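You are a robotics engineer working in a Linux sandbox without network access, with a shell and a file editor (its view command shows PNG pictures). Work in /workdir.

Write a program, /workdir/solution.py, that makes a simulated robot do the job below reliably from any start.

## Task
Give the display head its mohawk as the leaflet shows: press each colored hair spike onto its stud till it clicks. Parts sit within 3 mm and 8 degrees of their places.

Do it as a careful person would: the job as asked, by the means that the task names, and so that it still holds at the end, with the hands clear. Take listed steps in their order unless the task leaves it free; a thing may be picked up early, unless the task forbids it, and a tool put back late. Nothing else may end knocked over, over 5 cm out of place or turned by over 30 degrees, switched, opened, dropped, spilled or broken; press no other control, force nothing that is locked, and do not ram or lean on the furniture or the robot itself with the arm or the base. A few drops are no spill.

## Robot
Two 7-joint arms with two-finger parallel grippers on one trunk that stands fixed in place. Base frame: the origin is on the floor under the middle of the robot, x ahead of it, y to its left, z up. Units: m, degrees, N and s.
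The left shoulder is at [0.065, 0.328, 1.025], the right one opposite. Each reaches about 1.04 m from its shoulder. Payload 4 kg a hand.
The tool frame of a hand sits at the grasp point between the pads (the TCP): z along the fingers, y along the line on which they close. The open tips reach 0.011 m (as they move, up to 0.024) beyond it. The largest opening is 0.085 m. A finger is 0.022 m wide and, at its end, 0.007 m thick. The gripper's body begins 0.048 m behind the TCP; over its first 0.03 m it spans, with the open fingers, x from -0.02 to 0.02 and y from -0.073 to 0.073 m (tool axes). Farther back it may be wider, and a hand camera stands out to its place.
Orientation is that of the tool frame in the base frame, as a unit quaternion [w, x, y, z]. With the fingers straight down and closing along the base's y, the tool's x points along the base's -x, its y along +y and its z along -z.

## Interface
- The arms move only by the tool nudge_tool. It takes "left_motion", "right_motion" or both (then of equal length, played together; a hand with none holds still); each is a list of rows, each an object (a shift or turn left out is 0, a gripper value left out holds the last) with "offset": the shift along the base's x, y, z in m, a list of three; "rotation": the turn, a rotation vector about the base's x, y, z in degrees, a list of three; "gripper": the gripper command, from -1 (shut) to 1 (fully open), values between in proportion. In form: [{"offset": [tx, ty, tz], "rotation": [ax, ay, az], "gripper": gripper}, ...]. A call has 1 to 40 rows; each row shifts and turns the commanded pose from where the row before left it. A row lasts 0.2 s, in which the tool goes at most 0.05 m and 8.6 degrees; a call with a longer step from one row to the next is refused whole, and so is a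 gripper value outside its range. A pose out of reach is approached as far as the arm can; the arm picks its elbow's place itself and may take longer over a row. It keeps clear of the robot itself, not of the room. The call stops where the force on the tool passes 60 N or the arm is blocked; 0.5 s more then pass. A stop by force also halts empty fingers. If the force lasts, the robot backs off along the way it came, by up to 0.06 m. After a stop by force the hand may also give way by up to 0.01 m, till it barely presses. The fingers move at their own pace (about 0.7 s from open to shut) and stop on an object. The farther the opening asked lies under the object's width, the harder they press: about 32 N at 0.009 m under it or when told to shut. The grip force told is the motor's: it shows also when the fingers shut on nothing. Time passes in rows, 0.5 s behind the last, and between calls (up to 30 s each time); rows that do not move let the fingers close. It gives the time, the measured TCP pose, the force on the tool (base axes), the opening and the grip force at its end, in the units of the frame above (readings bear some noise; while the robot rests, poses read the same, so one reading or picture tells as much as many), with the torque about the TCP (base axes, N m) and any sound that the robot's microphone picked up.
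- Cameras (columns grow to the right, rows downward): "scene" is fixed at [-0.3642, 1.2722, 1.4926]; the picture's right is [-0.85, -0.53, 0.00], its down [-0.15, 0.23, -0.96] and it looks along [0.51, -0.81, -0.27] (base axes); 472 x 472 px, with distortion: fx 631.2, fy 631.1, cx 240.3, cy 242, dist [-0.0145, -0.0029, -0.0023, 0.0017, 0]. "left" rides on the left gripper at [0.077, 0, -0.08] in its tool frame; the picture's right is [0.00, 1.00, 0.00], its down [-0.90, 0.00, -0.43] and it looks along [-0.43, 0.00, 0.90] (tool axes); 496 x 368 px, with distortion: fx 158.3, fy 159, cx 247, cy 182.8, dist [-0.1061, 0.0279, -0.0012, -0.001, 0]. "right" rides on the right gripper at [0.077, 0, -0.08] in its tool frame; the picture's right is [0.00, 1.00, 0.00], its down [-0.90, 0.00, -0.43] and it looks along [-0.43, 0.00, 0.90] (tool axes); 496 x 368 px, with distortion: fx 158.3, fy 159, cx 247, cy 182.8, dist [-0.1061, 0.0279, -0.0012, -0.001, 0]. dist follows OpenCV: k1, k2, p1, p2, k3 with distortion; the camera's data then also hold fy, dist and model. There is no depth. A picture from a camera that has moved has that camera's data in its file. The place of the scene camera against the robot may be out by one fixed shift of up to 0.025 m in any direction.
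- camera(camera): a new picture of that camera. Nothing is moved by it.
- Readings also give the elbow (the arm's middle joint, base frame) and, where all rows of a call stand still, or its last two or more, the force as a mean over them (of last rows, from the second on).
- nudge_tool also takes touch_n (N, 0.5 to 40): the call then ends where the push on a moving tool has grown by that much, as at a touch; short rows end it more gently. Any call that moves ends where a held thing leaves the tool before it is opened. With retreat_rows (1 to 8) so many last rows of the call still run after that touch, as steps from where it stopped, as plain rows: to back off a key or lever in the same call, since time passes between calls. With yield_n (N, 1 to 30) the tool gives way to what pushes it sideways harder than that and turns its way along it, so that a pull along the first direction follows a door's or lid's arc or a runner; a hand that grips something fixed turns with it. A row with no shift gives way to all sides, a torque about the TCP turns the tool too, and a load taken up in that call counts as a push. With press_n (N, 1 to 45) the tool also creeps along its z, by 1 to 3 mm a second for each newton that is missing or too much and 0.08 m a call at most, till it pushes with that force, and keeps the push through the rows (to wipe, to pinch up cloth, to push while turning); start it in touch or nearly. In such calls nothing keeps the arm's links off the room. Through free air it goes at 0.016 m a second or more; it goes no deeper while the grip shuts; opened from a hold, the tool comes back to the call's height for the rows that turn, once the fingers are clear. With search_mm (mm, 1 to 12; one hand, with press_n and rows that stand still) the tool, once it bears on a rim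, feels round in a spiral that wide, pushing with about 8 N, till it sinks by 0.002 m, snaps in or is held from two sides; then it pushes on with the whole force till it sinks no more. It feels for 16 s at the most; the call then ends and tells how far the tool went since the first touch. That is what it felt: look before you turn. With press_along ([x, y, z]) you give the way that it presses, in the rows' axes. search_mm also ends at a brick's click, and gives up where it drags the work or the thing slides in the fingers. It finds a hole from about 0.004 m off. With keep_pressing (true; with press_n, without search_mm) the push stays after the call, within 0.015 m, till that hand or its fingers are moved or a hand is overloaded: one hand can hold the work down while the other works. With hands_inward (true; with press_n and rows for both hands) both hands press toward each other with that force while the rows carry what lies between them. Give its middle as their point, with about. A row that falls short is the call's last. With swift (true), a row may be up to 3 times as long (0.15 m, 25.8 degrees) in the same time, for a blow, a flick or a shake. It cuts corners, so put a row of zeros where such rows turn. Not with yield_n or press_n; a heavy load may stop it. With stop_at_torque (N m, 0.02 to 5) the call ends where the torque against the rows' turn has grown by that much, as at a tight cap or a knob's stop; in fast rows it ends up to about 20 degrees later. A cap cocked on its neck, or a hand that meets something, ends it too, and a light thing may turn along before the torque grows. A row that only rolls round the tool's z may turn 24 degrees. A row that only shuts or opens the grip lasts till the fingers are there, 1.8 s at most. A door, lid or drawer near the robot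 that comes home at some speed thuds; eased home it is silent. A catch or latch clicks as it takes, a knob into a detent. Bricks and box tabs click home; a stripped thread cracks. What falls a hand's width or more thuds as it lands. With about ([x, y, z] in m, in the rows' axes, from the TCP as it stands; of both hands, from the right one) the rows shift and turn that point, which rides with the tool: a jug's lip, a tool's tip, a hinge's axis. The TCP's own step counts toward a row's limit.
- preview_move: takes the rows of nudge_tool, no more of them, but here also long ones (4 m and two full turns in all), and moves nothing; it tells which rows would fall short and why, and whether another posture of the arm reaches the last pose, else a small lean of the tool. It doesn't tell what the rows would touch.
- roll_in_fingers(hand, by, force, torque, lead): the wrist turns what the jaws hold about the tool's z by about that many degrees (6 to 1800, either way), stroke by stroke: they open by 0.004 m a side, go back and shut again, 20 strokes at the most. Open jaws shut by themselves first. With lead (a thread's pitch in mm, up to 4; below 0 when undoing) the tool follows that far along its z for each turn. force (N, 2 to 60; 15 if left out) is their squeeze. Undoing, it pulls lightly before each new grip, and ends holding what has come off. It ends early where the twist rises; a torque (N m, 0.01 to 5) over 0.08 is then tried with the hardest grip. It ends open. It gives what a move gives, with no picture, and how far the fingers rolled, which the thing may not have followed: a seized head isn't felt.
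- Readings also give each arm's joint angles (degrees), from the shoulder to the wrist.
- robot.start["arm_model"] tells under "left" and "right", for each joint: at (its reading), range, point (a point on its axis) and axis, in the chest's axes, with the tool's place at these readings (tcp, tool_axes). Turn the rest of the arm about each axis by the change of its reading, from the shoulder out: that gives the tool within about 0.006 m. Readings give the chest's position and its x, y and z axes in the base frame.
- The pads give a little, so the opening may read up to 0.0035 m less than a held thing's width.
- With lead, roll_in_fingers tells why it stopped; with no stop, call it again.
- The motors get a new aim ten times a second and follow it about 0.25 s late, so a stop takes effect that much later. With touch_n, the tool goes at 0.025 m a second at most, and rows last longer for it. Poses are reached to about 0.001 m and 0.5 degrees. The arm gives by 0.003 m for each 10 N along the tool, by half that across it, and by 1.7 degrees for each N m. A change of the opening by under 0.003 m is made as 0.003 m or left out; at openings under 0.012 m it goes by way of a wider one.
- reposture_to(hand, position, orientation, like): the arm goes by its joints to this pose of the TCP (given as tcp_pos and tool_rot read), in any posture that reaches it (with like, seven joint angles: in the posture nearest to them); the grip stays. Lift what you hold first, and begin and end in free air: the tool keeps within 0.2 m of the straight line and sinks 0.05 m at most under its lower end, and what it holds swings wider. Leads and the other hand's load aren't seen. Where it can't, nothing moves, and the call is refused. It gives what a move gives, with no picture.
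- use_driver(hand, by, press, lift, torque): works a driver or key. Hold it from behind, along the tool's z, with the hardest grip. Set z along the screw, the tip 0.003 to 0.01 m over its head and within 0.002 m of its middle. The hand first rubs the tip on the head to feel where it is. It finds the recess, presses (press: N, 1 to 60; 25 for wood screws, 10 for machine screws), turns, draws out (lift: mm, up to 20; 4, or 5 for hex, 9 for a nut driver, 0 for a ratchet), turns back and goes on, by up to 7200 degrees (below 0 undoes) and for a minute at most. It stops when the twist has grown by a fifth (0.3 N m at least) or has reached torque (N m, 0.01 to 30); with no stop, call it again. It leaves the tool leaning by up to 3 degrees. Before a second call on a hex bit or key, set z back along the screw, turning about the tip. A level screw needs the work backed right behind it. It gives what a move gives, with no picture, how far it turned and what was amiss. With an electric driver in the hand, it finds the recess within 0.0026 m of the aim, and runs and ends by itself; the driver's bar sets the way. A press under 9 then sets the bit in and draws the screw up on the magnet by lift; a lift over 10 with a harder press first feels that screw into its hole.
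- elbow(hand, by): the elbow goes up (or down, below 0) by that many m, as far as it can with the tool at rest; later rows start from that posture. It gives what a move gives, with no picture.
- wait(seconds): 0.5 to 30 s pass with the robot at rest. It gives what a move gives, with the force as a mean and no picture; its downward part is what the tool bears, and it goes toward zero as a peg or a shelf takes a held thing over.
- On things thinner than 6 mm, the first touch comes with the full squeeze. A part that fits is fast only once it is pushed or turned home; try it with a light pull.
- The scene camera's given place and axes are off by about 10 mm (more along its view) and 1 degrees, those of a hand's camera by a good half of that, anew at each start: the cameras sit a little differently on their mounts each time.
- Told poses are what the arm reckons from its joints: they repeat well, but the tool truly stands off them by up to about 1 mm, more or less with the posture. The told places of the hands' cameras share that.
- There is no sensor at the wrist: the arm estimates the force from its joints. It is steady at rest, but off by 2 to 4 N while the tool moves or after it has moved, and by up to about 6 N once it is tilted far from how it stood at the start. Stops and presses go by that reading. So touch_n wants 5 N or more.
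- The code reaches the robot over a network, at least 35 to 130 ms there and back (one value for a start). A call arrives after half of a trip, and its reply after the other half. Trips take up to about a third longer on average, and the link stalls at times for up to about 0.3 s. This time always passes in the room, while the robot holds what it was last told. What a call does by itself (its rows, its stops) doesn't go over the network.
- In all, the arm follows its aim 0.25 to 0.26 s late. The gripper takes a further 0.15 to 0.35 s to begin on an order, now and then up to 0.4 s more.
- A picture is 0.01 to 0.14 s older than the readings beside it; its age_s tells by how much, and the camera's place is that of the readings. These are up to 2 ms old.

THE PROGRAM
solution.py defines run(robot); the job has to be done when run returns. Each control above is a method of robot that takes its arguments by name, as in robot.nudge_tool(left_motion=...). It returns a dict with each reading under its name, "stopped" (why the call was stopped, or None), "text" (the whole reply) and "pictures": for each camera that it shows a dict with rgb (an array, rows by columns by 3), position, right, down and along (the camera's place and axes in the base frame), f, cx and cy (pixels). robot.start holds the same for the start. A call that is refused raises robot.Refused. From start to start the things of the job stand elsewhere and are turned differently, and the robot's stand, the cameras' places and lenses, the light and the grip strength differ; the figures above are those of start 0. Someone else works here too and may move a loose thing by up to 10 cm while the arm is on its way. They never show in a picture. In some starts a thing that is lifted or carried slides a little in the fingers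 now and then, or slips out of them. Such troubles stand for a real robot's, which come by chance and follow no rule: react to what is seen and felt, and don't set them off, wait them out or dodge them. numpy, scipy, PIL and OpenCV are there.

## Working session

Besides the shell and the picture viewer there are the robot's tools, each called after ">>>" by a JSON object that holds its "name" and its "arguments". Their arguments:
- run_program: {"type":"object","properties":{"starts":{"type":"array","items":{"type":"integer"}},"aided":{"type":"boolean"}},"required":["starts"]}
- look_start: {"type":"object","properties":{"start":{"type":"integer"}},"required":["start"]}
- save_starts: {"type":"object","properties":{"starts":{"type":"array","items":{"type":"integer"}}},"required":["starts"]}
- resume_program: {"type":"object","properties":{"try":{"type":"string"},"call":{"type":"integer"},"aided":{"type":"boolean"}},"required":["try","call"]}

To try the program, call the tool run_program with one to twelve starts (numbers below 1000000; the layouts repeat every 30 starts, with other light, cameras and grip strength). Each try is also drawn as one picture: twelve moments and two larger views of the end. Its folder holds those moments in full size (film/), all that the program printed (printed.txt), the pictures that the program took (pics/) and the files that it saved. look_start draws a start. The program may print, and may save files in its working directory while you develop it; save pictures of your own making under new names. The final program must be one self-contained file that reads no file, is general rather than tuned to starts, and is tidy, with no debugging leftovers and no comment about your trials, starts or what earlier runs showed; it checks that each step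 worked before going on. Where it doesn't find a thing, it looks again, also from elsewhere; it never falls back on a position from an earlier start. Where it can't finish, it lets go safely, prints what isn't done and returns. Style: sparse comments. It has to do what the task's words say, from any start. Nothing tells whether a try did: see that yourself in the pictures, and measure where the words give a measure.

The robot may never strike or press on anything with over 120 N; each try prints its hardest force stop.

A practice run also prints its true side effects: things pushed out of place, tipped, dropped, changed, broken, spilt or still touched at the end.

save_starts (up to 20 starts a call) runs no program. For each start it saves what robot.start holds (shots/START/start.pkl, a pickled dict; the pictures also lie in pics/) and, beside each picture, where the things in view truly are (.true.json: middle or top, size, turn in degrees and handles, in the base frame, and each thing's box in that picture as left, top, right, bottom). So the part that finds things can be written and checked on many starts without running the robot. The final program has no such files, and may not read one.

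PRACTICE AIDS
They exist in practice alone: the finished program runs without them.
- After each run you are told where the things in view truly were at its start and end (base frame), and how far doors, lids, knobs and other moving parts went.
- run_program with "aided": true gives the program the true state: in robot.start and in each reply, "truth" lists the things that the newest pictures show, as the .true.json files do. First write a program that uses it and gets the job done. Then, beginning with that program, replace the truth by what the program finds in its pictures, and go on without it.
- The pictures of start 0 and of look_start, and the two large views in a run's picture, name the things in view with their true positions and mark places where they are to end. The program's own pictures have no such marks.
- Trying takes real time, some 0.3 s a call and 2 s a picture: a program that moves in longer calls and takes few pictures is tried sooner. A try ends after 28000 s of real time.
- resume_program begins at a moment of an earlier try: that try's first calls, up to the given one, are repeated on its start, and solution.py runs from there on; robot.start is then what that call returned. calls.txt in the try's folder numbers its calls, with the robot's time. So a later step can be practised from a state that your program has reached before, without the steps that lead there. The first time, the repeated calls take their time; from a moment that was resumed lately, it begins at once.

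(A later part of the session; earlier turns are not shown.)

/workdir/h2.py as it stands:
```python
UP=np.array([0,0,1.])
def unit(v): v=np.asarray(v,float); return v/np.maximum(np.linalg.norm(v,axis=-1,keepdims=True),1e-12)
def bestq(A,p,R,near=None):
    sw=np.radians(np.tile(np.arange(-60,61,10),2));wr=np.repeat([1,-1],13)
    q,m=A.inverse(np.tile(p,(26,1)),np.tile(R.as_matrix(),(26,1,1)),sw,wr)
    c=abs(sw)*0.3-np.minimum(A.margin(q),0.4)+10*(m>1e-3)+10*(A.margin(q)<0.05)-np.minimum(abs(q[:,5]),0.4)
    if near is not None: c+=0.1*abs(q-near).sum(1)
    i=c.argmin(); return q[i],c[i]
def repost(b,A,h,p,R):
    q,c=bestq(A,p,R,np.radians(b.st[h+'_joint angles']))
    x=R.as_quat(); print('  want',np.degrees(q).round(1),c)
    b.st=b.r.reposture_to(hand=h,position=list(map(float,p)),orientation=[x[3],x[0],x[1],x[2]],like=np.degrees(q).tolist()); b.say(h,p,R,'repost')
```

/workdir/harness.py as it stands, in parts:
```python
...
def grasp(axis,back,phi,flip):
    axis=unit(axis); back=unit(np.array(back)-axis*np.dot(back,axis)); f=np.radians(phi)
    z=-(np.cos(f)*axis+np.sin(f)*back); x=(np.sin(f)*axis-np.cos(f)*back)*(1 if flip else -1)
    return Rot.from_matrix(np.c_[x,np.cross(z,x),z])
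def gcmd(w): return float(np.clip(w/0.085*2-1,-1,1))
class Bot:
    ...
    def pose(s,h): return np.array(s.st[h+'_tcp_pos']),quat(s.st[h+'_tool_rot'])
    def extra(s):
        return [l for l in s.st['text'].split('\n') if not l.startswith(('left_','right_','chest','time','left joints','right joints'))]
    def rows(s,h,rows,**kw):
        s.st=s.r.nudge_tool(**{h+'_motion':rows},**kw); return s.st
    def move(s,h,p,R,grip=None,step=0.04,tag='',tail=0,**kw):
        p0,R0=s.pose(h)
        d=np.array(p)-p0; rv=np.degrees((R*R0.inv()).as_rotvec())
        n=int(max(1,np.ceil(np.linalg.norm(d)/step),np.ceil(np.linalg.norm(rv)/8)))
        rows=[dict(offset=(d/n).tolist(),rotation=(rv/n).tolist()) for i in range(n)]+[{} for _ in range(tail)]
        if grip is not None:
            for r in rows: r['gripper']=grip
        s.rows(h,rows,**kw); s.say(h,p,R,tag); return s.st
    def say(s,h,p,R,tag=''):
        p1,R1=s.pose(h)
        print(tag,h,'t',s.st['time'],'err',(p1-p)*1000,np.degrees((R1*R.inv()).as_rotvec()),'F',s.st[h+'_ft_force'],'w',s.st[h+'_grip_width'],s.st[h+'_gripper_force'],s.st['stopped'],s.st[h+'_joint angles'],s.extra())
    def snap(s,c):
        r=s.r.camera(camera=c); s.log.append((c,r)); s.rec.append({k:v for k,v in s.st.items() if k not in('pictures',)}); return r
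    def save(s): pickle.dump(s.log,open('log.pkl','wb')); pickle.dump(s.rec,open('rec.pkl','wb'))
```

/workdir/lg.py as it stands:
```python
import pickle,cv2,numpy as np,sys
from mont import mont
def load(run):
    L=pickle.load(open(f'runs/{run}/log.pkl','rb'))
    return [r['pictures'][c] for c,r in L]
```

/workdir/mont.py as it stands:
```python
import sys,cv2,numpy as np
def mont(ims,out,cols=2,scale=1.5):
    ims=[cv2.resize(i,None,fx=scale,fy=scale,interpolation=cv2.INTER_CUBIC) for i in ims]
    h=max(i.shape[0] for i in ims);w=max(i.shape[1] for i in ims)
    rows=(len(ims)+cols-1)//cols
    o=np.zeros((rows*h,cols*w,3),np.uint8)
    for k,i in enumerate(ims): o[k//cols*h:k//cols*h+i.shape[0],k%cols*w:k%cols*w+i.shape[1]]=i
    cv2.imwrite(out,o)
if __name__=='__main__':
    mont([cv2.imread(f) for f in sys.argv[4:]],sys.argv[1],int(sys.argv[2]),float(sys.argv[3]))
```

```bash
cd /workdir; cat runs/007_start12/printed.txt | cut -c1-400
```

```text
  want [-51.1  21.7 -80.6  84.4  21.4  91.7 151.9] -0.42955181559304084
repost left t 2.8 err [0.4 0.1 0.2] [-0.23  0.23 -0.23] F [1.9, -0.5, 1.6] w 0.0852 0.1 None [-50.9, 21.7, -80.1, 84.3, 21.2, 91.8, 152.4] []
  want [10.2 19.3  0.  82.1 -0.  78.6 99.9] -0.6293451824956585
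repost right t 5.8 err [ 0.2 -0.3 -0.4] [-0.03  0.16 -0.05] F [-0.5, -0.1, -0.5] w 0.0852 0.0 None [8.7, 19.5, -2.1, 82.0, 0.7, 78.7, 99.2] []
  want [-14.9  24.2   0.1 125.  -83.2  45.7 138.3] -0.3489156934477746
repost right t 10.8 err [-0.5  0.  -0.1] [ 0.08 -0.23  0.05] F [0.7, 0.6, -0.5] w 0.0852 0.2 None [-15.5, 24.2, -0.7, 125.2, -83.6, 45.5, 138.9] []
 right t 12.2 err [ 0.1 -0.4  0.2] [-0.25  0.18 -0.23] F [1.3, 1.1, 2.1] w 0.0451 0.0 None [-15.6, 36.4, -1.1, 128.2, -98.8, 44.8, 160.0] []
zero right t 13.1 err [ 0.2 -0.5  0.4] [-0.23  0.13 -0.3 ] F [1.4, 1.2, 2.1] w 0.0451 0.0 None [-15.6, 36.4, -1.1, 128.2, -98.7, 44.8, 160.0] []
zero right t 13.9 err [ 0.2 -0.4  0.3] [-0.23  0.13 -0.3 ] F [1.4, 1.1, 2.1] w 0.0451 0.1 None [-15.6, 36.4, -1.1, 128.2, -98.7, 44.8, 160.0] []
d2 right t 14.7 err [2.3 0.6 0.5] [-0.23  0.13 -0.3 ] F [1.5, 1.0, 0.1] w 0.0451 0.0 None [-15.4, 36.5, -1.2, 127.8, -98.7, 44.7, 159.6] []
d-2 right t 15.5 err [1.  0.3 0.3] [-0.23  0.13 -0.3 ] F [1.8, -0.2, 1.4] w 0.0451 0.0 None [-15.4, 36.4, -1.1, 128.1, -98.9, 44.7, 160.0] []
d2 right t 16.2 err [2.3 0.5 0.4] [-0.23  0.13 -0.3 ] F [1.9, 1.4, 1.4] w 0.0451 0.1 None [-15.4, 36.4, -1.2, 127.9, -98.7, 44.7, 159.7] []
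d-2 right t 17.1 err [0.7 0.3 0.5] [-0.23  0.13 -0.3 ] F [1.4, 0.9, 0.7] w 0.0451 0.1 None [-15.4, 36.4, -1.1, 128.1, -98.9, 44.7, 160.0] []
d0.5 right t 17.9 err [0.8 0.3 0.6] [-0.23  0.13 -0.3 ] F [1.4, 1.0, 0.5] w 0.0451 0.0 None [-15.4, 36.4, -1.1, 128.1, -98.8, 44.7, 159.9] []
d0.5 right t 18.6 err [ 2.1 -0.3  0.6] [-0.23  0.13 -0.3 ] F [0.6, 0.2, 0.9] w 0.0451 0.0 None [-15.5, 36.4, -1.1, 127.9, -98.6, 44.8, 159.7] []
d-0.5 right t 19.4 err [1.1 0.4 0.4] [-0.25  0.18 -0.23] F [0.6, 0.2, 0.9] w 0.0451 0.0 None [-15.4, 36.4, -1.1, 128.1, -98.9, 44.8, 160.0] []
d-0.5 right t 20.2 err [1.1 0.4 0.6] [-0.23  0.13 -0.3 ] F [0.5, 0.2, 0.9] w 0.0451 0.0 None [-15.4, 36.4, -1.1, 128.1, -98.8, 44.7, 159.9] []
 right t 22.1 err [-0.4  -0.17 -0.73] [ 0.05 -0.06  0.28] F [1.1, 1.0, 1.1] w 0.0451 0.1 None [-8.9, 51.0, 10.0, 128.5, -108.8, 57.0, 175.6] []
shut right t 23.6 err [-0.3  -0.17 -0.43] [ 0.05 -0.06  0.28] F [1.2, 1.0, 1.3] w 0.0223 28.5 None [-8.9, 51.0, 9.9, 128.5, -108.8, 57.0, 175.6] []
 right t 26.0 err [-0.6  -0.27  1.27] [ 0.1  -0.15  0.25] F [1.4, 0.6, 0.5] w 0.0223 28.9 None [-5.0, 10.0, 13.2, 115.4, -64.4, 56.4, 110.2] []
  want [ -0.4  21.6   0.   96.3 127.1 -52.7  94. ] -0.011931904072432609
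repost left t 34.8 err [0.58 0.07 0.5 ] [-0.01  0.18  0.36] F [0.4, -1.0, 2.0] w 0.0852 0.1 None [-1.9, 21.6, -2.1, 96.1, 128.1, -52.1, 92.9] []
  want [  49.8   36.5    0.    77.8 -120.7  -53.7  106.5] -0.27274307200602255
Traceback (most recent call last):
  File "solution.py", line 139, in run
    repost(b,A['right'],'right',g+ax*0.05,R); b.snap('right');b.snap('left')
    ~~~~~~^^^^^^^^^^^^^^^^^^^^^^^^^^^^^^^^^^
  File "solution.py", line 46, in repost
    b.st=b.r.reposture_to(hand=h,position=list(map(float,p)),orientation=[x[3],x[0],x[1],x[2]],like=np.degrees(q).tolist()); b.say(h,p,R,'repost')
         ~~~~~~~~~~~~~~~~^^^^^^^^^^^^^^^^^^^^^^^^^^^^^^^^^^^^^^^^^^^^^^^^^^^^^^^^^^^^^^^^^^^^^^^^^^^^^^^^^^^^^^^^^^^^^^^^^^
Refused: it found no way there; nothing moved
```

```bash
cd /workdir; tail -8 runs/007_start12/calls.txt; cat harness.py h2.py p_arm.py > solution.py; cat >> solution.py <<'E'
def run(robot):
    b=Bot(robot); st=robot.start
    print(list(st.keys()))
    b.st=robot.nudge_tool(right_motion=[{}])
    c=np.array([0.653,-0.022,0.74])
    H=Rot.from_euler('z',1,degrees=True)
    W=lambda x,y,z:c+H.apply([x,y,z])
    R0=grasp(UP,[-0.6,-0.8,0],50,True); z=R0.apply([0,0,1.])
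    foot=R0.inv().apply(-UP*0.032+z*0.010)
    a=np.radians(16); ax=H.apply([0,np.sin(a),np.cos(a)]); seat=W(0,0,0.1225)+0.1*ax
    R=grasp(ax,H.apply([-1,0,0]),50,True); z=R.apply([0,0,1.])
    g=seat-R.apply(foot)
    b.move('left',W(-0.06,0.19,0.31),b.pose('left')[1])
    b.move('right',g+ax*0.05,R); b.snap('right');b.snap('left')
    b.move('right',g+ax*0.012,R,tail=2); b.snap('right');b.snap('left')
    for d in (10,8,6,4,2,0,-2,-4,-6):
        b.rows('right',[dict(offset=(-ax*0.002).tolist()),{},{}]);b.say('right',g+ax*d/1000,R,tag=str(d))
        print('    F along',np.dot(b.st['right_ft_force'],ax),'h',np.dot(b.pose('right')[0]-g,ax)*1000)
        if d in(4,0,-6): b.snap('left')
    b.snap('right')
    b.rows('right',[dict(offset=(ax*0.004).tolist()),{},{}]);b.say('right',g,R,'back')
    b.rows('right',[dict(gripper=gcmd(0.03))]); b.say('right',g,R,'open'); b.snap('right')
    b.move('right',g-z*0.08,R); b.snap('right');b.snap('left')
    b.save()
E
```

```text
15 20.2 s nudge_tool
16 22.1 s nudge_tool
17 22.2 s camera
18 23.6 s nudge_tool
19 23.7 s camera
20 26.0 s nudge_tool
21 26.1 s camera
22 34.8 s reposture_to
```

>>> {"name": "resume_program", "arguments": {"try": "007_start12", "call": 22, "aided": true}}

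```text
start 12: the program ran to its end; ended at 57 s after 27 calls; force stops 0; side effects: none; picture: runs/008_start12/film.png
truly, at the start (base frame, m): display head middle [0.653, -0.022, 0.849], turned -89.0 degrees; purple hair spike middle [0.668, -0.193, 0.775], turned -79.0 degrees; green hair spike middle [0.655, 0.236, 0.781], turned -99.0 degrees; red hair spike middle [0.525, -0.225, 0.786], turned -62.0 degrees; yellow hair spike middle [0.66, 0.14, 0.788], turned -90.0 degrees; blue hair spike middle [0.531, 0.032, 0.786], turned -75.0 degrees; pink hair spike middle [0.594, -0.168, 0.781], turned -72.0 degrees; orange hair spike middle [0.747, 0.208, 0.775], turned -100.0 degrees; filter cap middle [0.648, 0.453, 0.901], turned -89.0 degrees
truly, at the end (base frame, m): display head middle [0.653, -0.022, 0.849], turned -89.0 degrees; purple hair spike middle [0.668, -0.193, 0.775], turned -79.0 degrees; green hair spike middle [0.655, 0.236, 0.781], turned -99.0 degrees; red hair spike middle [0.651, 0.022, 1.003], turned -115.0 degrees; yellow hair spike middle [0.66, 0.14, 0.788], turned -90.0 degrees; blue hair spike middle [0.531, 0.032, 0.786], turned -75.0 degrees; pink hair spike middle [0.594, -0.168, 0.781], turned -72.0 degrees; orange hair spike middle [0.747, 0.208, 0.775], turned -100.0 degrees; filter cap middle [0.648, 0.453, 0.901], turned -89.0 degrees; cracked fan middle [0.679, 0.294, 0.75], turned -89.0 degrees; mohawk leaflet middle [0.865, -0.061, 0.873], turned -83.0 degrees; cordless hairdryer middle [0.709, 0.454, 0.825], turned -89.0 degrees
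5.4, 21.6, -1.4, 96.3, 128.0, -55.1, 96.0] []
 right t 39.5 err [ 0.87 -1.2   1.37] [-0.03 -0.12 -0.59] F [1.7, -0.7, 0.3] w 0.0223 29.1 None [86.1, 60.1, 86.1, 78.8, -37.0, 44.4, -9.2] []
 right t 41.0 err [-0.62  0.28 -1.2 ] [0.39 0.23 0.07] F [2.5, 0.9, 0.4] w 0.0223 29.1 None [86.4, 61.5, 83.7, 84.3, -40.6, 38.6, -6.3] []
10 right t 42.4 err [-0.63  1.23 -1.28] [0.39 0.23 0.07] F [1.2, 1.3, 0.8] w 0.0223 29.3 None [86.4, 61.6, 83.5, 84.5, -40.7, 38.4, -6.3] []
    F along 1.121510701941453 h 9.112828271610425
8 right t 43.5 err [ 0.16  1.08 -1.26] [0.39 0.23 0.07] F [1.6, 0.9, 1.0] w 0.0223 28.9 None [86.3, 61.7, 83.3, 84.6, -40.8, 38.1, -6.3] []
    F along 1.2016006770988585 h 7.089665858758353
6 right t 44.7 err [-0.55  0.53  0.07] [0.3  0.12 0.04] F [2.1, -0.5, 4.4] w 0.0223 28.9 None [86.4, 61.8, 83.3, 85.0, -40.8, 37.7, -6.2] []
    F along 4.081651650829954 h 6.213121303405646
4 right t 45.9 err [-0.66  0.68  0.59] [ 0.19  0.11 -0.01] F [3.3, -1.6, 2.1] w 0.0223 28.8 None [86.4, 61.9, 83.2, 85.1, -40.8, 37.6, -6.2] []
    F along 1.5618221955723097 h 4.757597832643184
2 right t 47.1 err [-0.57  0.23 -0.49] [0.29 0.22 0.02] F [0.4, -1.2, 2.4] w 0.0223 29.4 None [86.4, 61.9, 82.9, 85.4, -41.0, 37.2, -6.0] []
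    F along 1.974389406291604 h 1.5977363163992941
0 right t 48.3 err [-0.47  0.38  0.63] [0.3  0.12 0.04] F [0.4, -0.4, 3.9] w 0.0223 28.9 None [86.4, 61.9, 82.8, 85.6, -41.0, 36.9, -6.0] []
    F along 3.6367582501291857 h 0.7180077561672645
-2 right t 49.6 err [-0.48  0.93  2.56] [ 0.18  0.07 -0.  ] F [-0.2, -0.4, 6.0] w 0.0223 29.3 None [86.4, 62.0, 82.8, 85.7, -41.0, 36.8, -6.1] []
    F along 5.658294132697465 h 0.7180077561672645
-4 right t 50.8 err [-0.59  1.39  4.38] [ 0.25 -0.12  0.17] F [-0.8, 0.7, 8.4] w 0.0223 29.2 None [86.5, 61.9, 82.7, 86.0, -41.1, 36.3, -5.9] []
    F along 8.271363436451132 h 0.5948031025984812
-6 right t 51.9 err [-0.6   1.94  6.2 ] [ 0.24 -0.27  0.2 ] F [-1.5, 0.6, 11.0] w 0.0223 28.2 None [86.6, 62.0, 82.7, 86.0, -41.1, 36.2, -6.0] []
    F along 10.74645168301361 h 0.4986769330046598
back right t 53.3 err [-0.47  0.38  0.53] [ 0.14 -0.02  0.11] F [0.1, -0.1, 7.2] w 0.0223 29.0 None [86.5, 62.0, 82.8, 85.7, -40.9, 36.6, -6.1] []
open right t 55.2 err [-0.67  0.48  0.63] [ 0.14 -0.02  0.11] F [0.5, 0.6, 0.0] w 0.03 0.1 None [86.5, 62.0, 82.8, 85.8, -40.8, 36.6, -6.2] []
 right t 56.3 err [-0.05 -0.52 -3.2 ] [ 0.19 -0.14  0.02] F [1.6, 0.2, 1.6] w 0.03 0.1 None [96.0, 58.7, 89.3, 88.5, -35.9, 42.2, -9.4] []
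```

```bash
cd /workdir; head -3 runs/008_start12/printed.txt | cut -c1-600; python3 -c "
from lg import *
P=load('008_start12')
import glob
ims=[cv2.imread(f) for f in sorted(glob.glob('runs/007_start12/pics/0[0-9][1-9]_right.png'))[:4]]
f=lambda i:np.ascontiguousarray(P[i]['rgb'][:,:,::-1])
print(len(ims),len(P))
mont(ims[:1]+ims[2:3]+[f(i) for i in (0,2,3,6,9,10)],'tmp/a.png',2,1.6)
"
```

```text
['stopped', 'text', 'time', 'left_tcp_pos', 'left_tool_rot', 'left_ft_force', 'left_wrist_torque', 'left_grip_width', 'left_gripper_force', 'left_joint angles', 'left_elbow', 'right_tcp_pos', 'right_tool_rot', 'right_ft_force', 'right_wrist_torque', 'right_grip_width', 'right_gripper_force', 'right_joint angles', 'right_elbow', 'chest position', 'chest axes', 'truth', 'pictures', 'arm_model']
 left t 36.4 err [-0.69 -0.32  0.1 ] [-0.09  0.06 -0.04] F [-0.4, -0.1, 0.9] w 0.0852 0.0 None [-5.4, 21.6, -1.4, 96.3, 128.0, -55.1, 96.0] []
 right t 39.5 err [ 0.87 -1.2   1.37] [-0.03 -0.12 -0.59] F [1.7, -0.7, 0.3] w 0.0223 29.1 None [86.1, 60.1, 86.1, 78.8, -37.0, 44.4, -9.2] []
3 11
```

View /workdir/tmp/a.png

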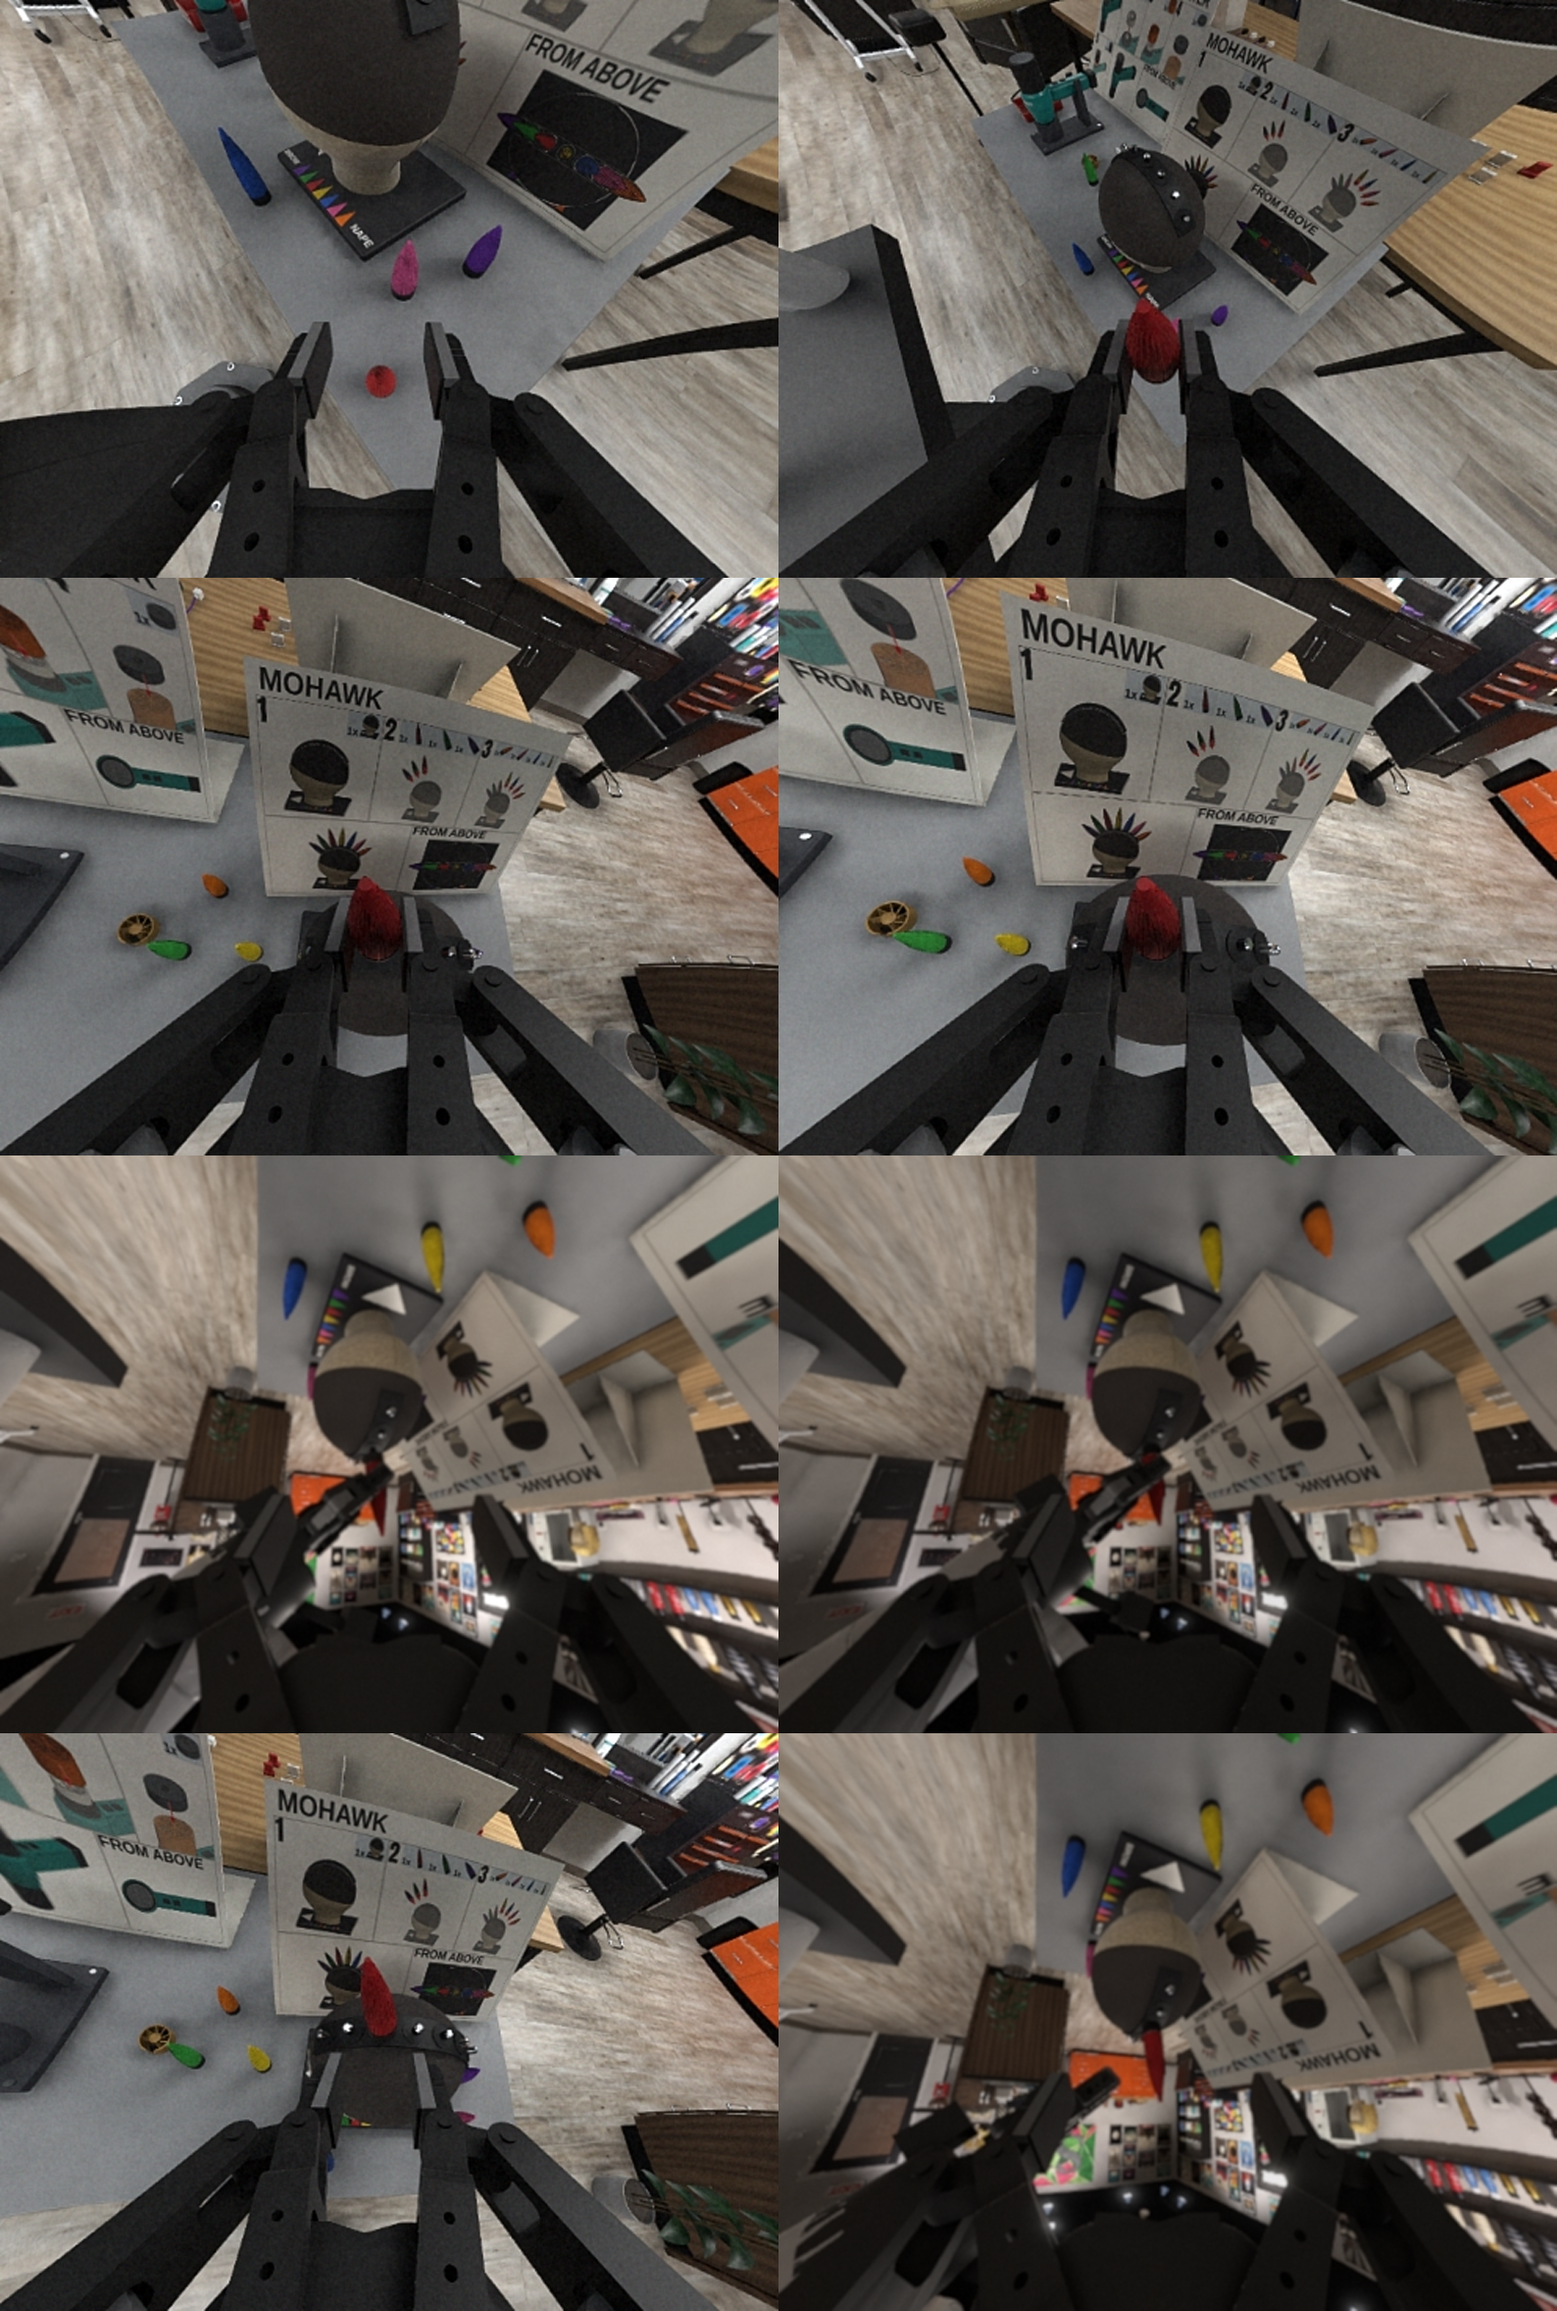

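```bash
cd /workdir; cat runs/008_start12/calls.txt | tail -30 | head -12; cat harness.py h2.py p_arm.py > solution.py; cat >> solution.py <<'E'
def run(robot):
    b=Bot(robot); st=robot.start
    c=np.array([0.653,-0.022,0.74])
    H=Rot.from_euler('z',1,degrees=True)
    W=lambda x,y,z:c+H.apply([x,y,z])
    R0=grasp(UP,[-0.6,-0.8,0],50,True); z=R0.apply([0,0,1.])
    foot=R0.inv().apply(-UP*0.032+z*0.010)
    a=np.radians(16); ax=H.apply([0,np.sin(a),np.cos(a)]); seat=W(0,0,0.1225)+0.1*ax
    R=grasp(ax,H.apply([-1,0,0]),50,True); z=R.apply([0,0,1.])
    g=seat-R.apply(foot)
    def say(tag):
        b.say('right',g,R,tag=tag)
        print('    F along',np.dot(b.st['right_ft_force'],ax),'h',np.dot(b.pose('right')[0]-g,ax)*1000,b.st['right_wrist_torque'],[k for k in b.st if not k.startswith(('left_','right_'))])
    say('start')
    for f in (8,12,16,20,25,30,35):
        b.rows('right',[{}]*8,press_n=f,press_along=(-ax).tolist()); say(f'press{f}')
        if 'click' in b.st['text']: break
    print(b.st['text'])
    b.rows('right',[{}]*3); say('rest')
    for i in range(5):
        b.rows('right',[dict(offset=(ax*0.0015).tolist()),{},{}]); say('pull')
    b.snap('right')
    b.rows('right',[dict(gripper=gcmd(0.03))]); say('open')
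    b.move('right',g-z*0.08,R); b.snap('right');b.snap('left')
    b.save()
E
```

```text
20 26.0 s nudge_tool
21 26.1 s camera
22 34.8 s reposture_to
23 35.6 s nudge_tool
24 36.4 s nudge_tool
25 39.5 s nudge_tool
26 39.6 s camera
27 39.9 s camera
28 41.0 s nudge_tool
29 41.1 s camera
30 41.2 s camera
31 42.4 s nudge_tool
```

>>> {"name": "resume_program", "arguments": {"try": "008_start12", "call": 30, "aided": true}}

```text
start 12: the program ran to its end; ended at 66 s after 18 calls; force stops 0; side effects: none; picture: runs/009_start12/film.png
truly, at the start (base frame, m): display head middle [0.653, -0.022, 0.849], turned -89.0 degrees; purple hair spike middle [0.668, -0.193, 0.775], turned -79.0 degrees; green hair spike middle [0.655, 0.236, 0.781], turned -99.0 degrees; red hair spike middle [0.525, -0.225, 0.786], turned -62.0 degrees; yellow hair spike middle [0.66, 0.14, 0.788], turned -90.0 degrees; blue hair spike middle [0.531, 0.032, 0.786], turned -75.0 degrees; pink hair spike middle [0.594, -0.168, 0.781], turned -72.0 degrees; orange hair spike middle [0.747, 0.208, 0.775], turned -100.0 degrees; filter cap middle [0.648, 0.453, 0.901], turned -89.0 degrees
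truly, at the end (base frame, m): display head middle [0.653, -0.022, 0.849], turned -89.0 degrees; purple hair spike middle [0.668, -0.193, 0.775], turned -79.0 degrees; green hair spike middle [0.655, 0.236, 0.781], turned -99.0 degrees; red hair spike middle [0.652, 0.019, 1.002], turned -115.0 degrees; yellow hair spike middle [0.66, 0.14, 0.788], turned -90.0 degrees; blue hair spike middle [0.531, 0.032, 0.786], turned -75.0 degrees; pink hair spike middle [0.594, -0.168, 0.781], turned -72.0 degrees; orange hair spike middle [0.747, 0.208, 0.775], turned -100.0 degrees; filter cap middle [0.648, 0.453, 0.901], turned -89.0 degrees; cracked fan middle [0.679, 0.294, 0.75], turned -89.0 degrees; mohawk leaflet middle [0.865, -0.061, 0.873], turned -83.0 degrees; cordless hairdryer middle [0.709, 0.454, 0.825], turned -89.0 degrees
6, 88.1, -40.6, 32.5, -6.4] []
    F along 34.862228792855404 h -1.3123485180929186 [-0.15, -0.11, -0.27] ['stopped', 'text', 'time', "right joints allow a turn about the tool's z of", 'chest position', 'chest axes', 'truth', 'pictures']
pull right t 58.1 err [-0.97 -0.02 -1.47] [ 0.47 -1.84  0.77] F [-6.3, 3.9, 32.5] w 0.0228 28.5 None [87.2, 61.7, 81.6, 88.1, -40.5, 32.5, -6.4] []
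    F along 32.34613345168162 h -1.40847468768674 [-0.12, -0.16, -0.28] ['stopped', 'text', 'time', "right joints allow a turn about the tool's z of", 'chest position', 'chest axes', 'truth', 'pictures']
pull right t 59.3 err [-0.97 -0.12 -1.47] [ 0.47 -1.84  0.77] F [-6.0, 4.1, 31.3] w 0.0228 29.3 None [87.2, 61.7, 81.5, 88.0, -40.5, 32.5, -6.4] []
    F along 31.24629533098926 h -1.436034225178003 [-0.11, -0.17, -0.28] ['stopped', 'text', 'time', "right joints allow a turn about the tool's z of", 'chest position', 'chest axes', 'truth', 'pictures']
pull right t 60.5 err [-0.97 -0.12 -1.47] [ 0.36 -1.75  0.71] F [-5.5, 4.3, 29.9] w 0.0228 28.5 None [87.2, 61.6, 81.5, 88.0, -40.5, 32.6, -6.4] []
    F along 29.953242764076627 h -1.436034225178003 [-0.11, -0.17, -0.28] ['stopped', 'text', 'time', "right joints allow a turn about the tool's z of", 'chest position', 'chest axes', 'truth', 'pictures']
pull right t 61.6 err [-0.87 -0.02 -1.47] [ 0.47 -1.59  0.74] F [-5.0, 3.1, 27.4] w 0.0228 28.8 None [87.1, 61.6, 81.6, 87.8, -40.4, 32.9, -6.5] []
    F along 27.216968806754167 h -1.4089557412030416 [-0.09, -0.17, -0.24] ['stopped', 'text', 'time', "right joints allow a turn about the tool's z of", 'chest position', 'chest axes', 'truth', 'pictures']
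pull right t 62.8 err [-0.87 -0.02 -1.37] [ 0.46 -1.49  0.73] F [-4.6, 3.2, 26.2] w 0.0228 29.1 None [87.1, 61.6, 81.5, 87.7, -40.3, 33.0, -6.5] []
    F along 26.089090095054242 h -1.3128295716092204 [-0.07, -0.17, -0.24] ['stopped', 'text', 'time', "right joints allow a turn about the tool's z of", 'chest position', 'chest axes', 'truth', 'pictures']
open right t 64.8 err [-0.47 -0.72 -1.77] [ 0.37 -1.6   0.69] F [0.4, 1.4, 0.1] w 0.03 0.0 None [87.1, 61.5, 81.5, 87.9, -40.1, 32.8, -6.6] []
    F along 0.48003548040630556 h -1.8921752264885523 [0.06, -0.01, -0.25] ['stopped', 'text', 'time', "right joints allow a turn about the tool's z of", 'chest position', 'chest axes', 'truth', 'pictures']
 right t 66.0 err [ -0.05  -3.52 -16.7 ] [-0.09  1.8  -0.5 ] F [1.1, 0.5, 0.7] w 0.03 0.1 None [94.8, 58.3, 87.1, 88.0, -34.7, 42.9, -10.3] []
```

```bash
cd /workdir; cat runs/009_start12/printed.txt | cut -c1-500
```

```text
start right t 40.5 err [-0.77  4.38 10.23] [ 0.24 -0.02  0.16] F [-0.2, 0.5, 1.7] w 0.0223 28.7 None [86.5, 61.3, 83.1, 84.6, -39.7, 37.8, -6.9] ['taken']
    F along 1.7729046775840598 h 11.049944697374597 [0.13, 0.07, -0.06] ['stopped', 'text', 'time', 'chest position', 'chest axes', 'taken', 'truth', 'pictures', 'arm_model']
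press8 right t 42.7 err [-0.67  0.48  0.73] [ 0.24 -0.27  0.2 ] F [-0.6, 0.0, 5.6] w 0.0223 28.9 None [86.5, 61.6, 82.2, 86.0, -40.1, 36.0, -6.6] []
    F along 5.385951818352395 h 0.8426555702849517 [0.02, 0.07, -0.13] ['stopped', 'text', 'time', "right joints allow a turn about the tool's z of", 'chest position', 'chest axes', 'truth', 'pictures']
press12 right t 44.8 err [-0.87  0.48  0.53] [ 0.09 -0.52  0.29] F [-2.0, 0.1, 12.4] w 0.0223 28.6 None [86.7, 61.6, 82.1, 86.4, -40.1, 35.3, -6.5] []
    F along 11.95682563745245 h 0.6513653381299123 [0.06, 0.09, -0.04] ['stopped', 'text', 'time', "right joints allow a turn about the tool's z of", 'chest position', 'chest axes', 'truth', 'pictures']
press16 right t 47.0 err [-0.87  0.48  0.33] [ 0.2  -0.61  0.35] F [-3.8, 0.2, 16.5] w 0.0228 28.2 None [86.7, 61.7, 82.1, 86.5, -40.2, 35.1, -6.5] []
    F along 15.93421709158425 h 0.45911299894226976 [0.02, 0.1, -0.05] ['stopped', 'text', 'time', "right joints allow a turn about the tool's z of", 'chest position', 'chest axes', 'truth', 'pictures']
press20 right t 49.2 err [-0.87  0.48  0.23] [ 0.2  -1.02  0.41] F [-3.1, 1.1, 20.2] w 0.0228 28.6 None [86.9, 61.7, 82.0, 86.9, -40.3, 34.5, -6.5] []
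    F along 19.735553829363283 h 0.3629868293484484 [0.0, 0.08, -0.08] ['stopped', 'text', 'time', "right joints allow a turn about the tool's z of", 'chest position', 'chest axes', 'truth', 'pictures']
press25 right t 51.4 err [-0.87  0.08 -1.17] [ 0.36 -1.34  0.65] F [-4.7, 3.1, 24.9] w 0.0228 28.6 None [87.1, 61.7, 81.8, 87.5, -40.4, 33.5, -6.4] ['heard: snap']
    F along 24.812371406359464 h -1.093017694930315 [-0.12, -0.12, -0.25] ['stopped', 'text', 'time', "right joints allow a turn about the tool's z of", 'chest position', 'chest axes', 'heard', 'truth', 'pictures']
press30 right t 53.6 err [-0.97 -0.02 -1.27] [ 0.36 -1.49  0.68] F [-6.3, 3.6, 29.0] w 0.0228 28.6 None [87.1, 61.6, 81.6, 87.7, -40.4, 33.1, -6.3] []
    F along 28.899038903423715 h -1.2162223484990975 [-0.15, -0.09, -0.25] ['stopped', 'text', 'time', "right joints allow a turn about the tool's z of", 'chest position', 'chest axes', 'truth', 'pictures']
press35 right t 55.7 err [-0.97 -0.02 -1.37] [ 0.47 -1.84  0.77] F [-6.9, 3.8, 35.2] w 0.0228 28.8 None [87.2, 61.7, 81.6, 88.0, -40.6, 32.5, -6.4] []
    F along 34.91686681432163 h -1.3123485180929186 [-0.16, -0.1, -0.29] ['stopped', 'text', 'time', "right joints allow a turn about the tool's z of", 'chest position', 'chest axes', 'truth', 'pictures']
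time: 55.7
left_tcp_pos: [0.5885, 0.1666, 1.0504]
left_tool_rot: [0.326, 0.485, 0.786, -0.202]
left_ft_force: [-0.1, 1.7, 0.9]
left_mean force: [0.0, 1.71, 0.87]
left_wrist_torque: [-0.16, 0.04, -0.24]
left_grip_width: 0.0852
left_gripper_force: 0.1
left_joint angles: [-5.2, 21.7, -1.1, 96.2, 127.7, -55.3, 96.2]
left_elbow: [0.2139, 0.3499, 1.4159]
right_tcp_pos: [0.6437, 0.016, 0.9942]
right_tool_rot: [0.117, 0.89, 0.069, 0.435]
right_ft_force: [-6.9, 3.8, 35.2]
right_mean force: [-6.6, 3.92, 34.25]
right_wrist_torque: [-0.16, -0.1, -0.29]
right_grip_width: 0.0228
right_gripper_force: 28.8
right_joint angles: [87.2, 61.7, 81.6, 88.0, -40.6, 32.5, -6.4]
right_elbow: [0.0891, 0.0431, 1.2192]
right joints allow a turn about the tool's z of: [190.0, -260.0]
chest position: [-0.0009, 0.0002, 1.0248]
chest axes: [[1.0, 0.0, 0.001], [0.0, 1.0, -0.0001], [-0.001, 0.0001, 1.0]]
rest right t 56.9 err [-0.97 -0.02 -1.37] [ 0.53 -1.96  0.69] F [-7.0, 3.6, 35.2] w 0.0228 28.9 None [87.2, 61.7, 81.6, 88.1, -40.6, 32.5, -6.4] []
    F along 34.862228792855404 h -1.3123485180929186 [-0.15, -0.11, -0.27] ['stopped', 'text', 'time', "right joints allow a turn about the tool's z of", 'chest position', 'chest axes', 'truth', 'pictures']
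pull right t 58.1 err [-0.97 -0.02 -1.47] [ 0.47 -1.84  0.77] F [-6.3, 3.9, 32.5] w 0.0228 28.5 None [87.2, 61.7, 81.6, 88.1, -40.5, 32.5, -6.4] []
    F along 32.34613345168162 h -1.40847468768674 [-0.12, -0.16, -0.28] ['stopped', 'text', 'time', "right joints allow a turn about the tool's z of", 'chest position', 'chest axes', 'truth', 'pictures']
pull right t 59.3 err [-0.97 -0.12 -1.47] [ 0.47 -1.84  0.77] F [-6.0, 4.1, 31.3] w 0.0228 29.3 None [87.2, 61.7, 81.5, 88.0, -40.5, 32.5, -6.4] []
    F along 31.24629533098926 h -1.436034225178003 [-0.11, -0.17, -0.28] ['stopped', 'text', 'time', "right joints allow a turn about the tool's z of", 'chest position', 'chest axes', 'truth', 'pictures']
pull right t 60.5 err [-0.97 -0.12 -1.47] [ 0.36 -1.75  0.71] F [-5.5, 4.3, 29.9] w 0.0228 28.5 None [87.2, 61.6, 81.5, 88.0, -40.5, 32.6, -6.4] []
    F along 29.953242764076627 h -1.436034225178003 [-0.11, -0.17, -0.28] ['stopped', 'text', 'time', "right joints allow a turn about the tool's z of", 'chest position', 'chest axes', 'truth', 'pictures']
pull right t 61.6 err [-0.87 -0.02 -1.47] [ 0.47 -1.59  0.74] F [-5.0, 3.1, 27.4] w 0.0228 28.8 None [87.1, 61.6, 81.6, 87.8, -40.4, 32.9, -6.5] []
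    F along 27.216968806754167 h -1.4089557412030416 [-0.09, -0.17, -0.24] ['stopped', 'text', 'time', "right joints allow a turn about the tool's z of", 'chest position', 'chest axes', 'truth', 'pictures']
pull right t 62.8 err [-0.87 -0.02 -1.37] [ 0.46 -1.49  0.73] F [-4.6, 3.2, 26.2] w 0.0228 29.1 None [87.1, 61.6, 81.5, 87.7, -40.3, 33.0, -6.5] []
    F along 26.089090095054242 h -1.3128295716092204 [-0.07, -0.17, -0.24] ['stopped', 'text', 'time', "right joints allow a turn about the tool's z of", 'chest position', 'chest axes', 'truth', 'pictures']
open right t 64.8 err [-0.47 -0.72 -1.77] [ 0.37 -1.6   0.69] F [0.4, 1.4, 0.1] w 0.03 0.0 None [87.1, 61.5, 81.5, 87.9, -40.1, 32.8, -6.6] []
    F along 0.48003548040630556 h -1.8921752264885523 [0.06, -0.01, -0.25] ['stopped', 'text', 'time', "right joints allow a turn about the tool's z of", 'chest position', 'chest axes', 'truth', 'pictures']
 right t 66.0 err [ -0.05  -3.52 -16.7 ] [-0.09  1.8  -0.5 ] F [1.1, 0.5, 0.7] w 0.03 0.1 None [94.8, 58.3, 87.1, 88.0, -34.7, 42.9, -10.3] []
```

```bash
cd /workdir; cat harness.py h2.py p_arm.py > solution.py; cat >> solution.py <<'E'
def run(robot):
    b=Bot(robot); st=robot.start
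    c=np.array([0.653,-0.022,0.74])
    H=Rot.from_euler('z',1,degrees=True)
    W=lambda x,y,z:c+H.apply([x,y,z])
    R0=grasp(UP,[-0.6,-0.8,0],50,True); z=R0.apply([0,0,1.])
    foot=R0.inv().apply(-UP*0.032+z*0.010)
    a=np.radians(16); ax=H.apply([0,np.sin(a),np.cos(a)]); seat=W(0,0,0.1225)+0.1*ax
    R=grasp(ax,H.apply([-1,0,0]),50,True); z=R.apply([0,0,1.])
    g=seat-R.apply(foot)
    X=H.apply([1,0,0]);B=np.array([X,np.cross(ax,X),ax])
    def say(tag):
        print(tag,'pos',B@(b.pose('right')[0]-g)*1000,'F',B@b.st['right_ft_force'],b.st['right_grip_width'],b.st['stopped'],b.extra())
    def go(*d): b.rows('right',[dict(offset=(np.array(x)@B/1000).tolist()) for x in d]+[{},{}])
    say('start')
    for o in [(0,0),(1.5,0),(-1.5,0),(0,1.5),(0,-1.5),(2.5,0),(-2.5,0),(0,2.5),(0,-2.5),(3.5,0),(-3.5,0),(0,3.5),(0,-3.5)]:
        go((*o,0)); say(f'{o} above')
        go(*[(0,0,-2)]*4); say('    mid')
        go(*[(0,0,-2)]*4); say('    down')
        go(*[(0,0,4)]*4,(-o[0],-o[1],0))
    go((4,0,0)); say('above')
    b.rows('right',[{}]*3,press_n=10,press_along=(-ax).tolist(),search_mm=6); say('search'); print(b.st['time'])
    b.rows('right',[{}]*3); say('rest')
    b.snap('right')
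    b.save()
E
```

```text
(no output)
```

>>> {"name": "resume_program", "arguments": {"try": "008_start12", "call": 30, "aided": true}}

```text
start 12: the program ran to its end; ended at 138 s after 56 calls; force stops 0; side effects: mohawk red is still touched; picture: runs/010_start12/film.png
truly, at the start (base frame, m): display head middle [0.653, -0.022, 0.849], turned -89.0 degrees; purple hair spike middle [0.668, -0.193, 0.775], turned -79.0 degrees; green hair spike middle [0.655, 0.236, 0.781], turned -99.0 degrees; red hair spike middle [0.525, -0.225, 0.786], turned -62.0 degrees; yellow hair spike middle [0.66, 0.14, 0.788], turned -90.0 degrees; blue hair spike middle [0.531, 0.032, 0.786], turned -75.0 degrees; pink hair spike middle [0.594, -0.168, 0.781], turned -72.0 degrees; orange hair spike middle [0.747, 0.208, 0.775], turned -100.0 degrees; filter cap middle [0.648, 0.453, 0.901], turned -89.0 degrees
truly, at the end (base frame, m): display head middle [0.653, -0.021, 0.849], turned -89.0 degrees; green hair spike middle [0.655, 0.236, 0.781], turned -99.0 degrees; red hair spike middle [0.657, 0.02, 1.004], turned -111.0 degrees; yellow hair spike middle [0.66, 0.14, 0.788], turned -90.0 degrees; blue hair spike middle [0.531, 0.032, 0.786], turned -75.0 degrees; pink hair spike middle [0.594, -0.168, 0.781], turned -72.0 degrees; orange hair spike middle [0.747, 0.208, 0.775], turned -100.0 degrees; mohawk leaflet middle [0.865, -0.061, 0.873], turned -83.0 degrees; filter cap middle [0.648, 0.453, 0.901], turned -89.0 degrees; cracked fan middle [0.679, 0.294, 0.75], turned -89.0 degrees; cordless hairdryer middle [0.709, 0.454, 0.825], turned -89.0 degrees
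0228 None []
    down pos [-0.36  0.53  0.29] F [ 0.28 -3.45  6.92] 0.0228 None []
(0, -1.5) above pos [-0.85 -1.7  10.26] F [1.32 0.77 0.85] 0.0228 None []
    mid pos [-0.56 -0.8   6.05] F [2.97 2.64 5.13] 0.0228 None []
    down pos [-0.58 -0.25  0.48] F [0.86 1.35 8.29] 0.0228 None []
(2.5, 0) above pos [ 2.27 -0.22 10.37] F [0.11 0.4  0.43] 0.0223 None []
    mid pos [ 1.05 -0.39  6.69] F [-1.69 -1.37  6.68] 0.0228 None []
    down pos [ 0.63  0.18 -0.02] F [-1.65  0.42  9.17] 0.0223 None []
(-2.5, 0) above pos [-2.54 -0.89 10.81] F [1.71 0.27 1.85] 0.0223 None []
    mid pos [-3.16 -1.24  8.11] F [ 0.82 -1.26  8.69] 0.0223 None []
    down pos [-3.56 -1.4   7.96] F [-1.54 -1.7  19.07] 0.0223 None []
(0, 2.5) above pos [-0.51  0.99 10.31] F [ 0.9  -0.08  0.6 ] 0.0223 None []
    mid pos [0.54 0.07 1.83] F [4.03 1.43 1.66] 0.0223 None []
    down pos [0.33 0.45 0.16] F [ 4.62 -1.02  8.34] 0.0223 None []
(0, -2.5) above pos [-0.2  -4.48 10.51] F [ 1.4  -0.33  0.32] 0.0223 None []
    mid pos [-0.71 -4.17  8.  ] F [ 0.72 -1.41  8.13] 0.0223 None []
    down pos [-1.01 -4.33  7.85] F [-1.64 -2.24 19.54] 0.0223 None []
(3.5, 0) above pos [ 3.03 -2.41  9.96] F [0.71 0.07 1.16] 0.0223 None []
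    mid pos [ 3.32 -2.62  7.4 ] F [ 0.22 -1.47  8.73] 0.0223 None []
    down pos [ 3.01 -2.78  7.25] F [-0.46 -3.1  19.19] 0.0223 None []
(-3.5, 0) above pos [-4.47 -2.78 10.27] F [2.52 0.91 0.68] 0.0223 None []
    mid pos [-3.98 -2.59  8.14] F [-0.96 -0.12  9.54] 0.0223 None []
    down pos [-4.38 -2.84  7.96] F [-2.91 -0.2  19.4 ] 0.0223 None []
(0, 3.5) above pos [-0.62  0.59  9.88] F [ 1.18 -1.08  0.42] 0.0223 None []
    mid pos [0.24 0.06 2.24] F [4.85 1.94 2.74] 0.0223 None []
    down pos [ 0.13  0.22 -0.11] F [ 1.94 -0.3  10.  ] 0.0223 None []
(0, -3.5) above pos [-0.74 -6.49  9.93] F [1.71 0.41 1.37] 0.0223 None []
    mid pos [ 0.04 -7.23  7.74] F [2.05 0.04 9.17] 0.0223 None []
    down pos [-0.26 -7.3   7.62] F [-0.75 -2.04 18.04] 0.0223 None []
above pos [ 3.31 -3.7   9.38] F [0.61 0.7  0.41] 0.0223 None []
search pos [1.63 0.28 0.32] F [ 1.91 -0.25  2.22] 0.0223 stopped in row 3 (right hand): it sank and bears again, or is held from two sides; the commanded pose is now the measured one ['the right tool went since the first touch: [-0.0017, 0.0022, -0.0081]', 'stopped in row 3 (right hand): it sank and bears again, or is held from two sides; the commanded pose is now the measured one']
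136.6
rest pos [1.63 0.28 0.32] F [ 1.61 -0.15  2.24] 0.0223 None []
```

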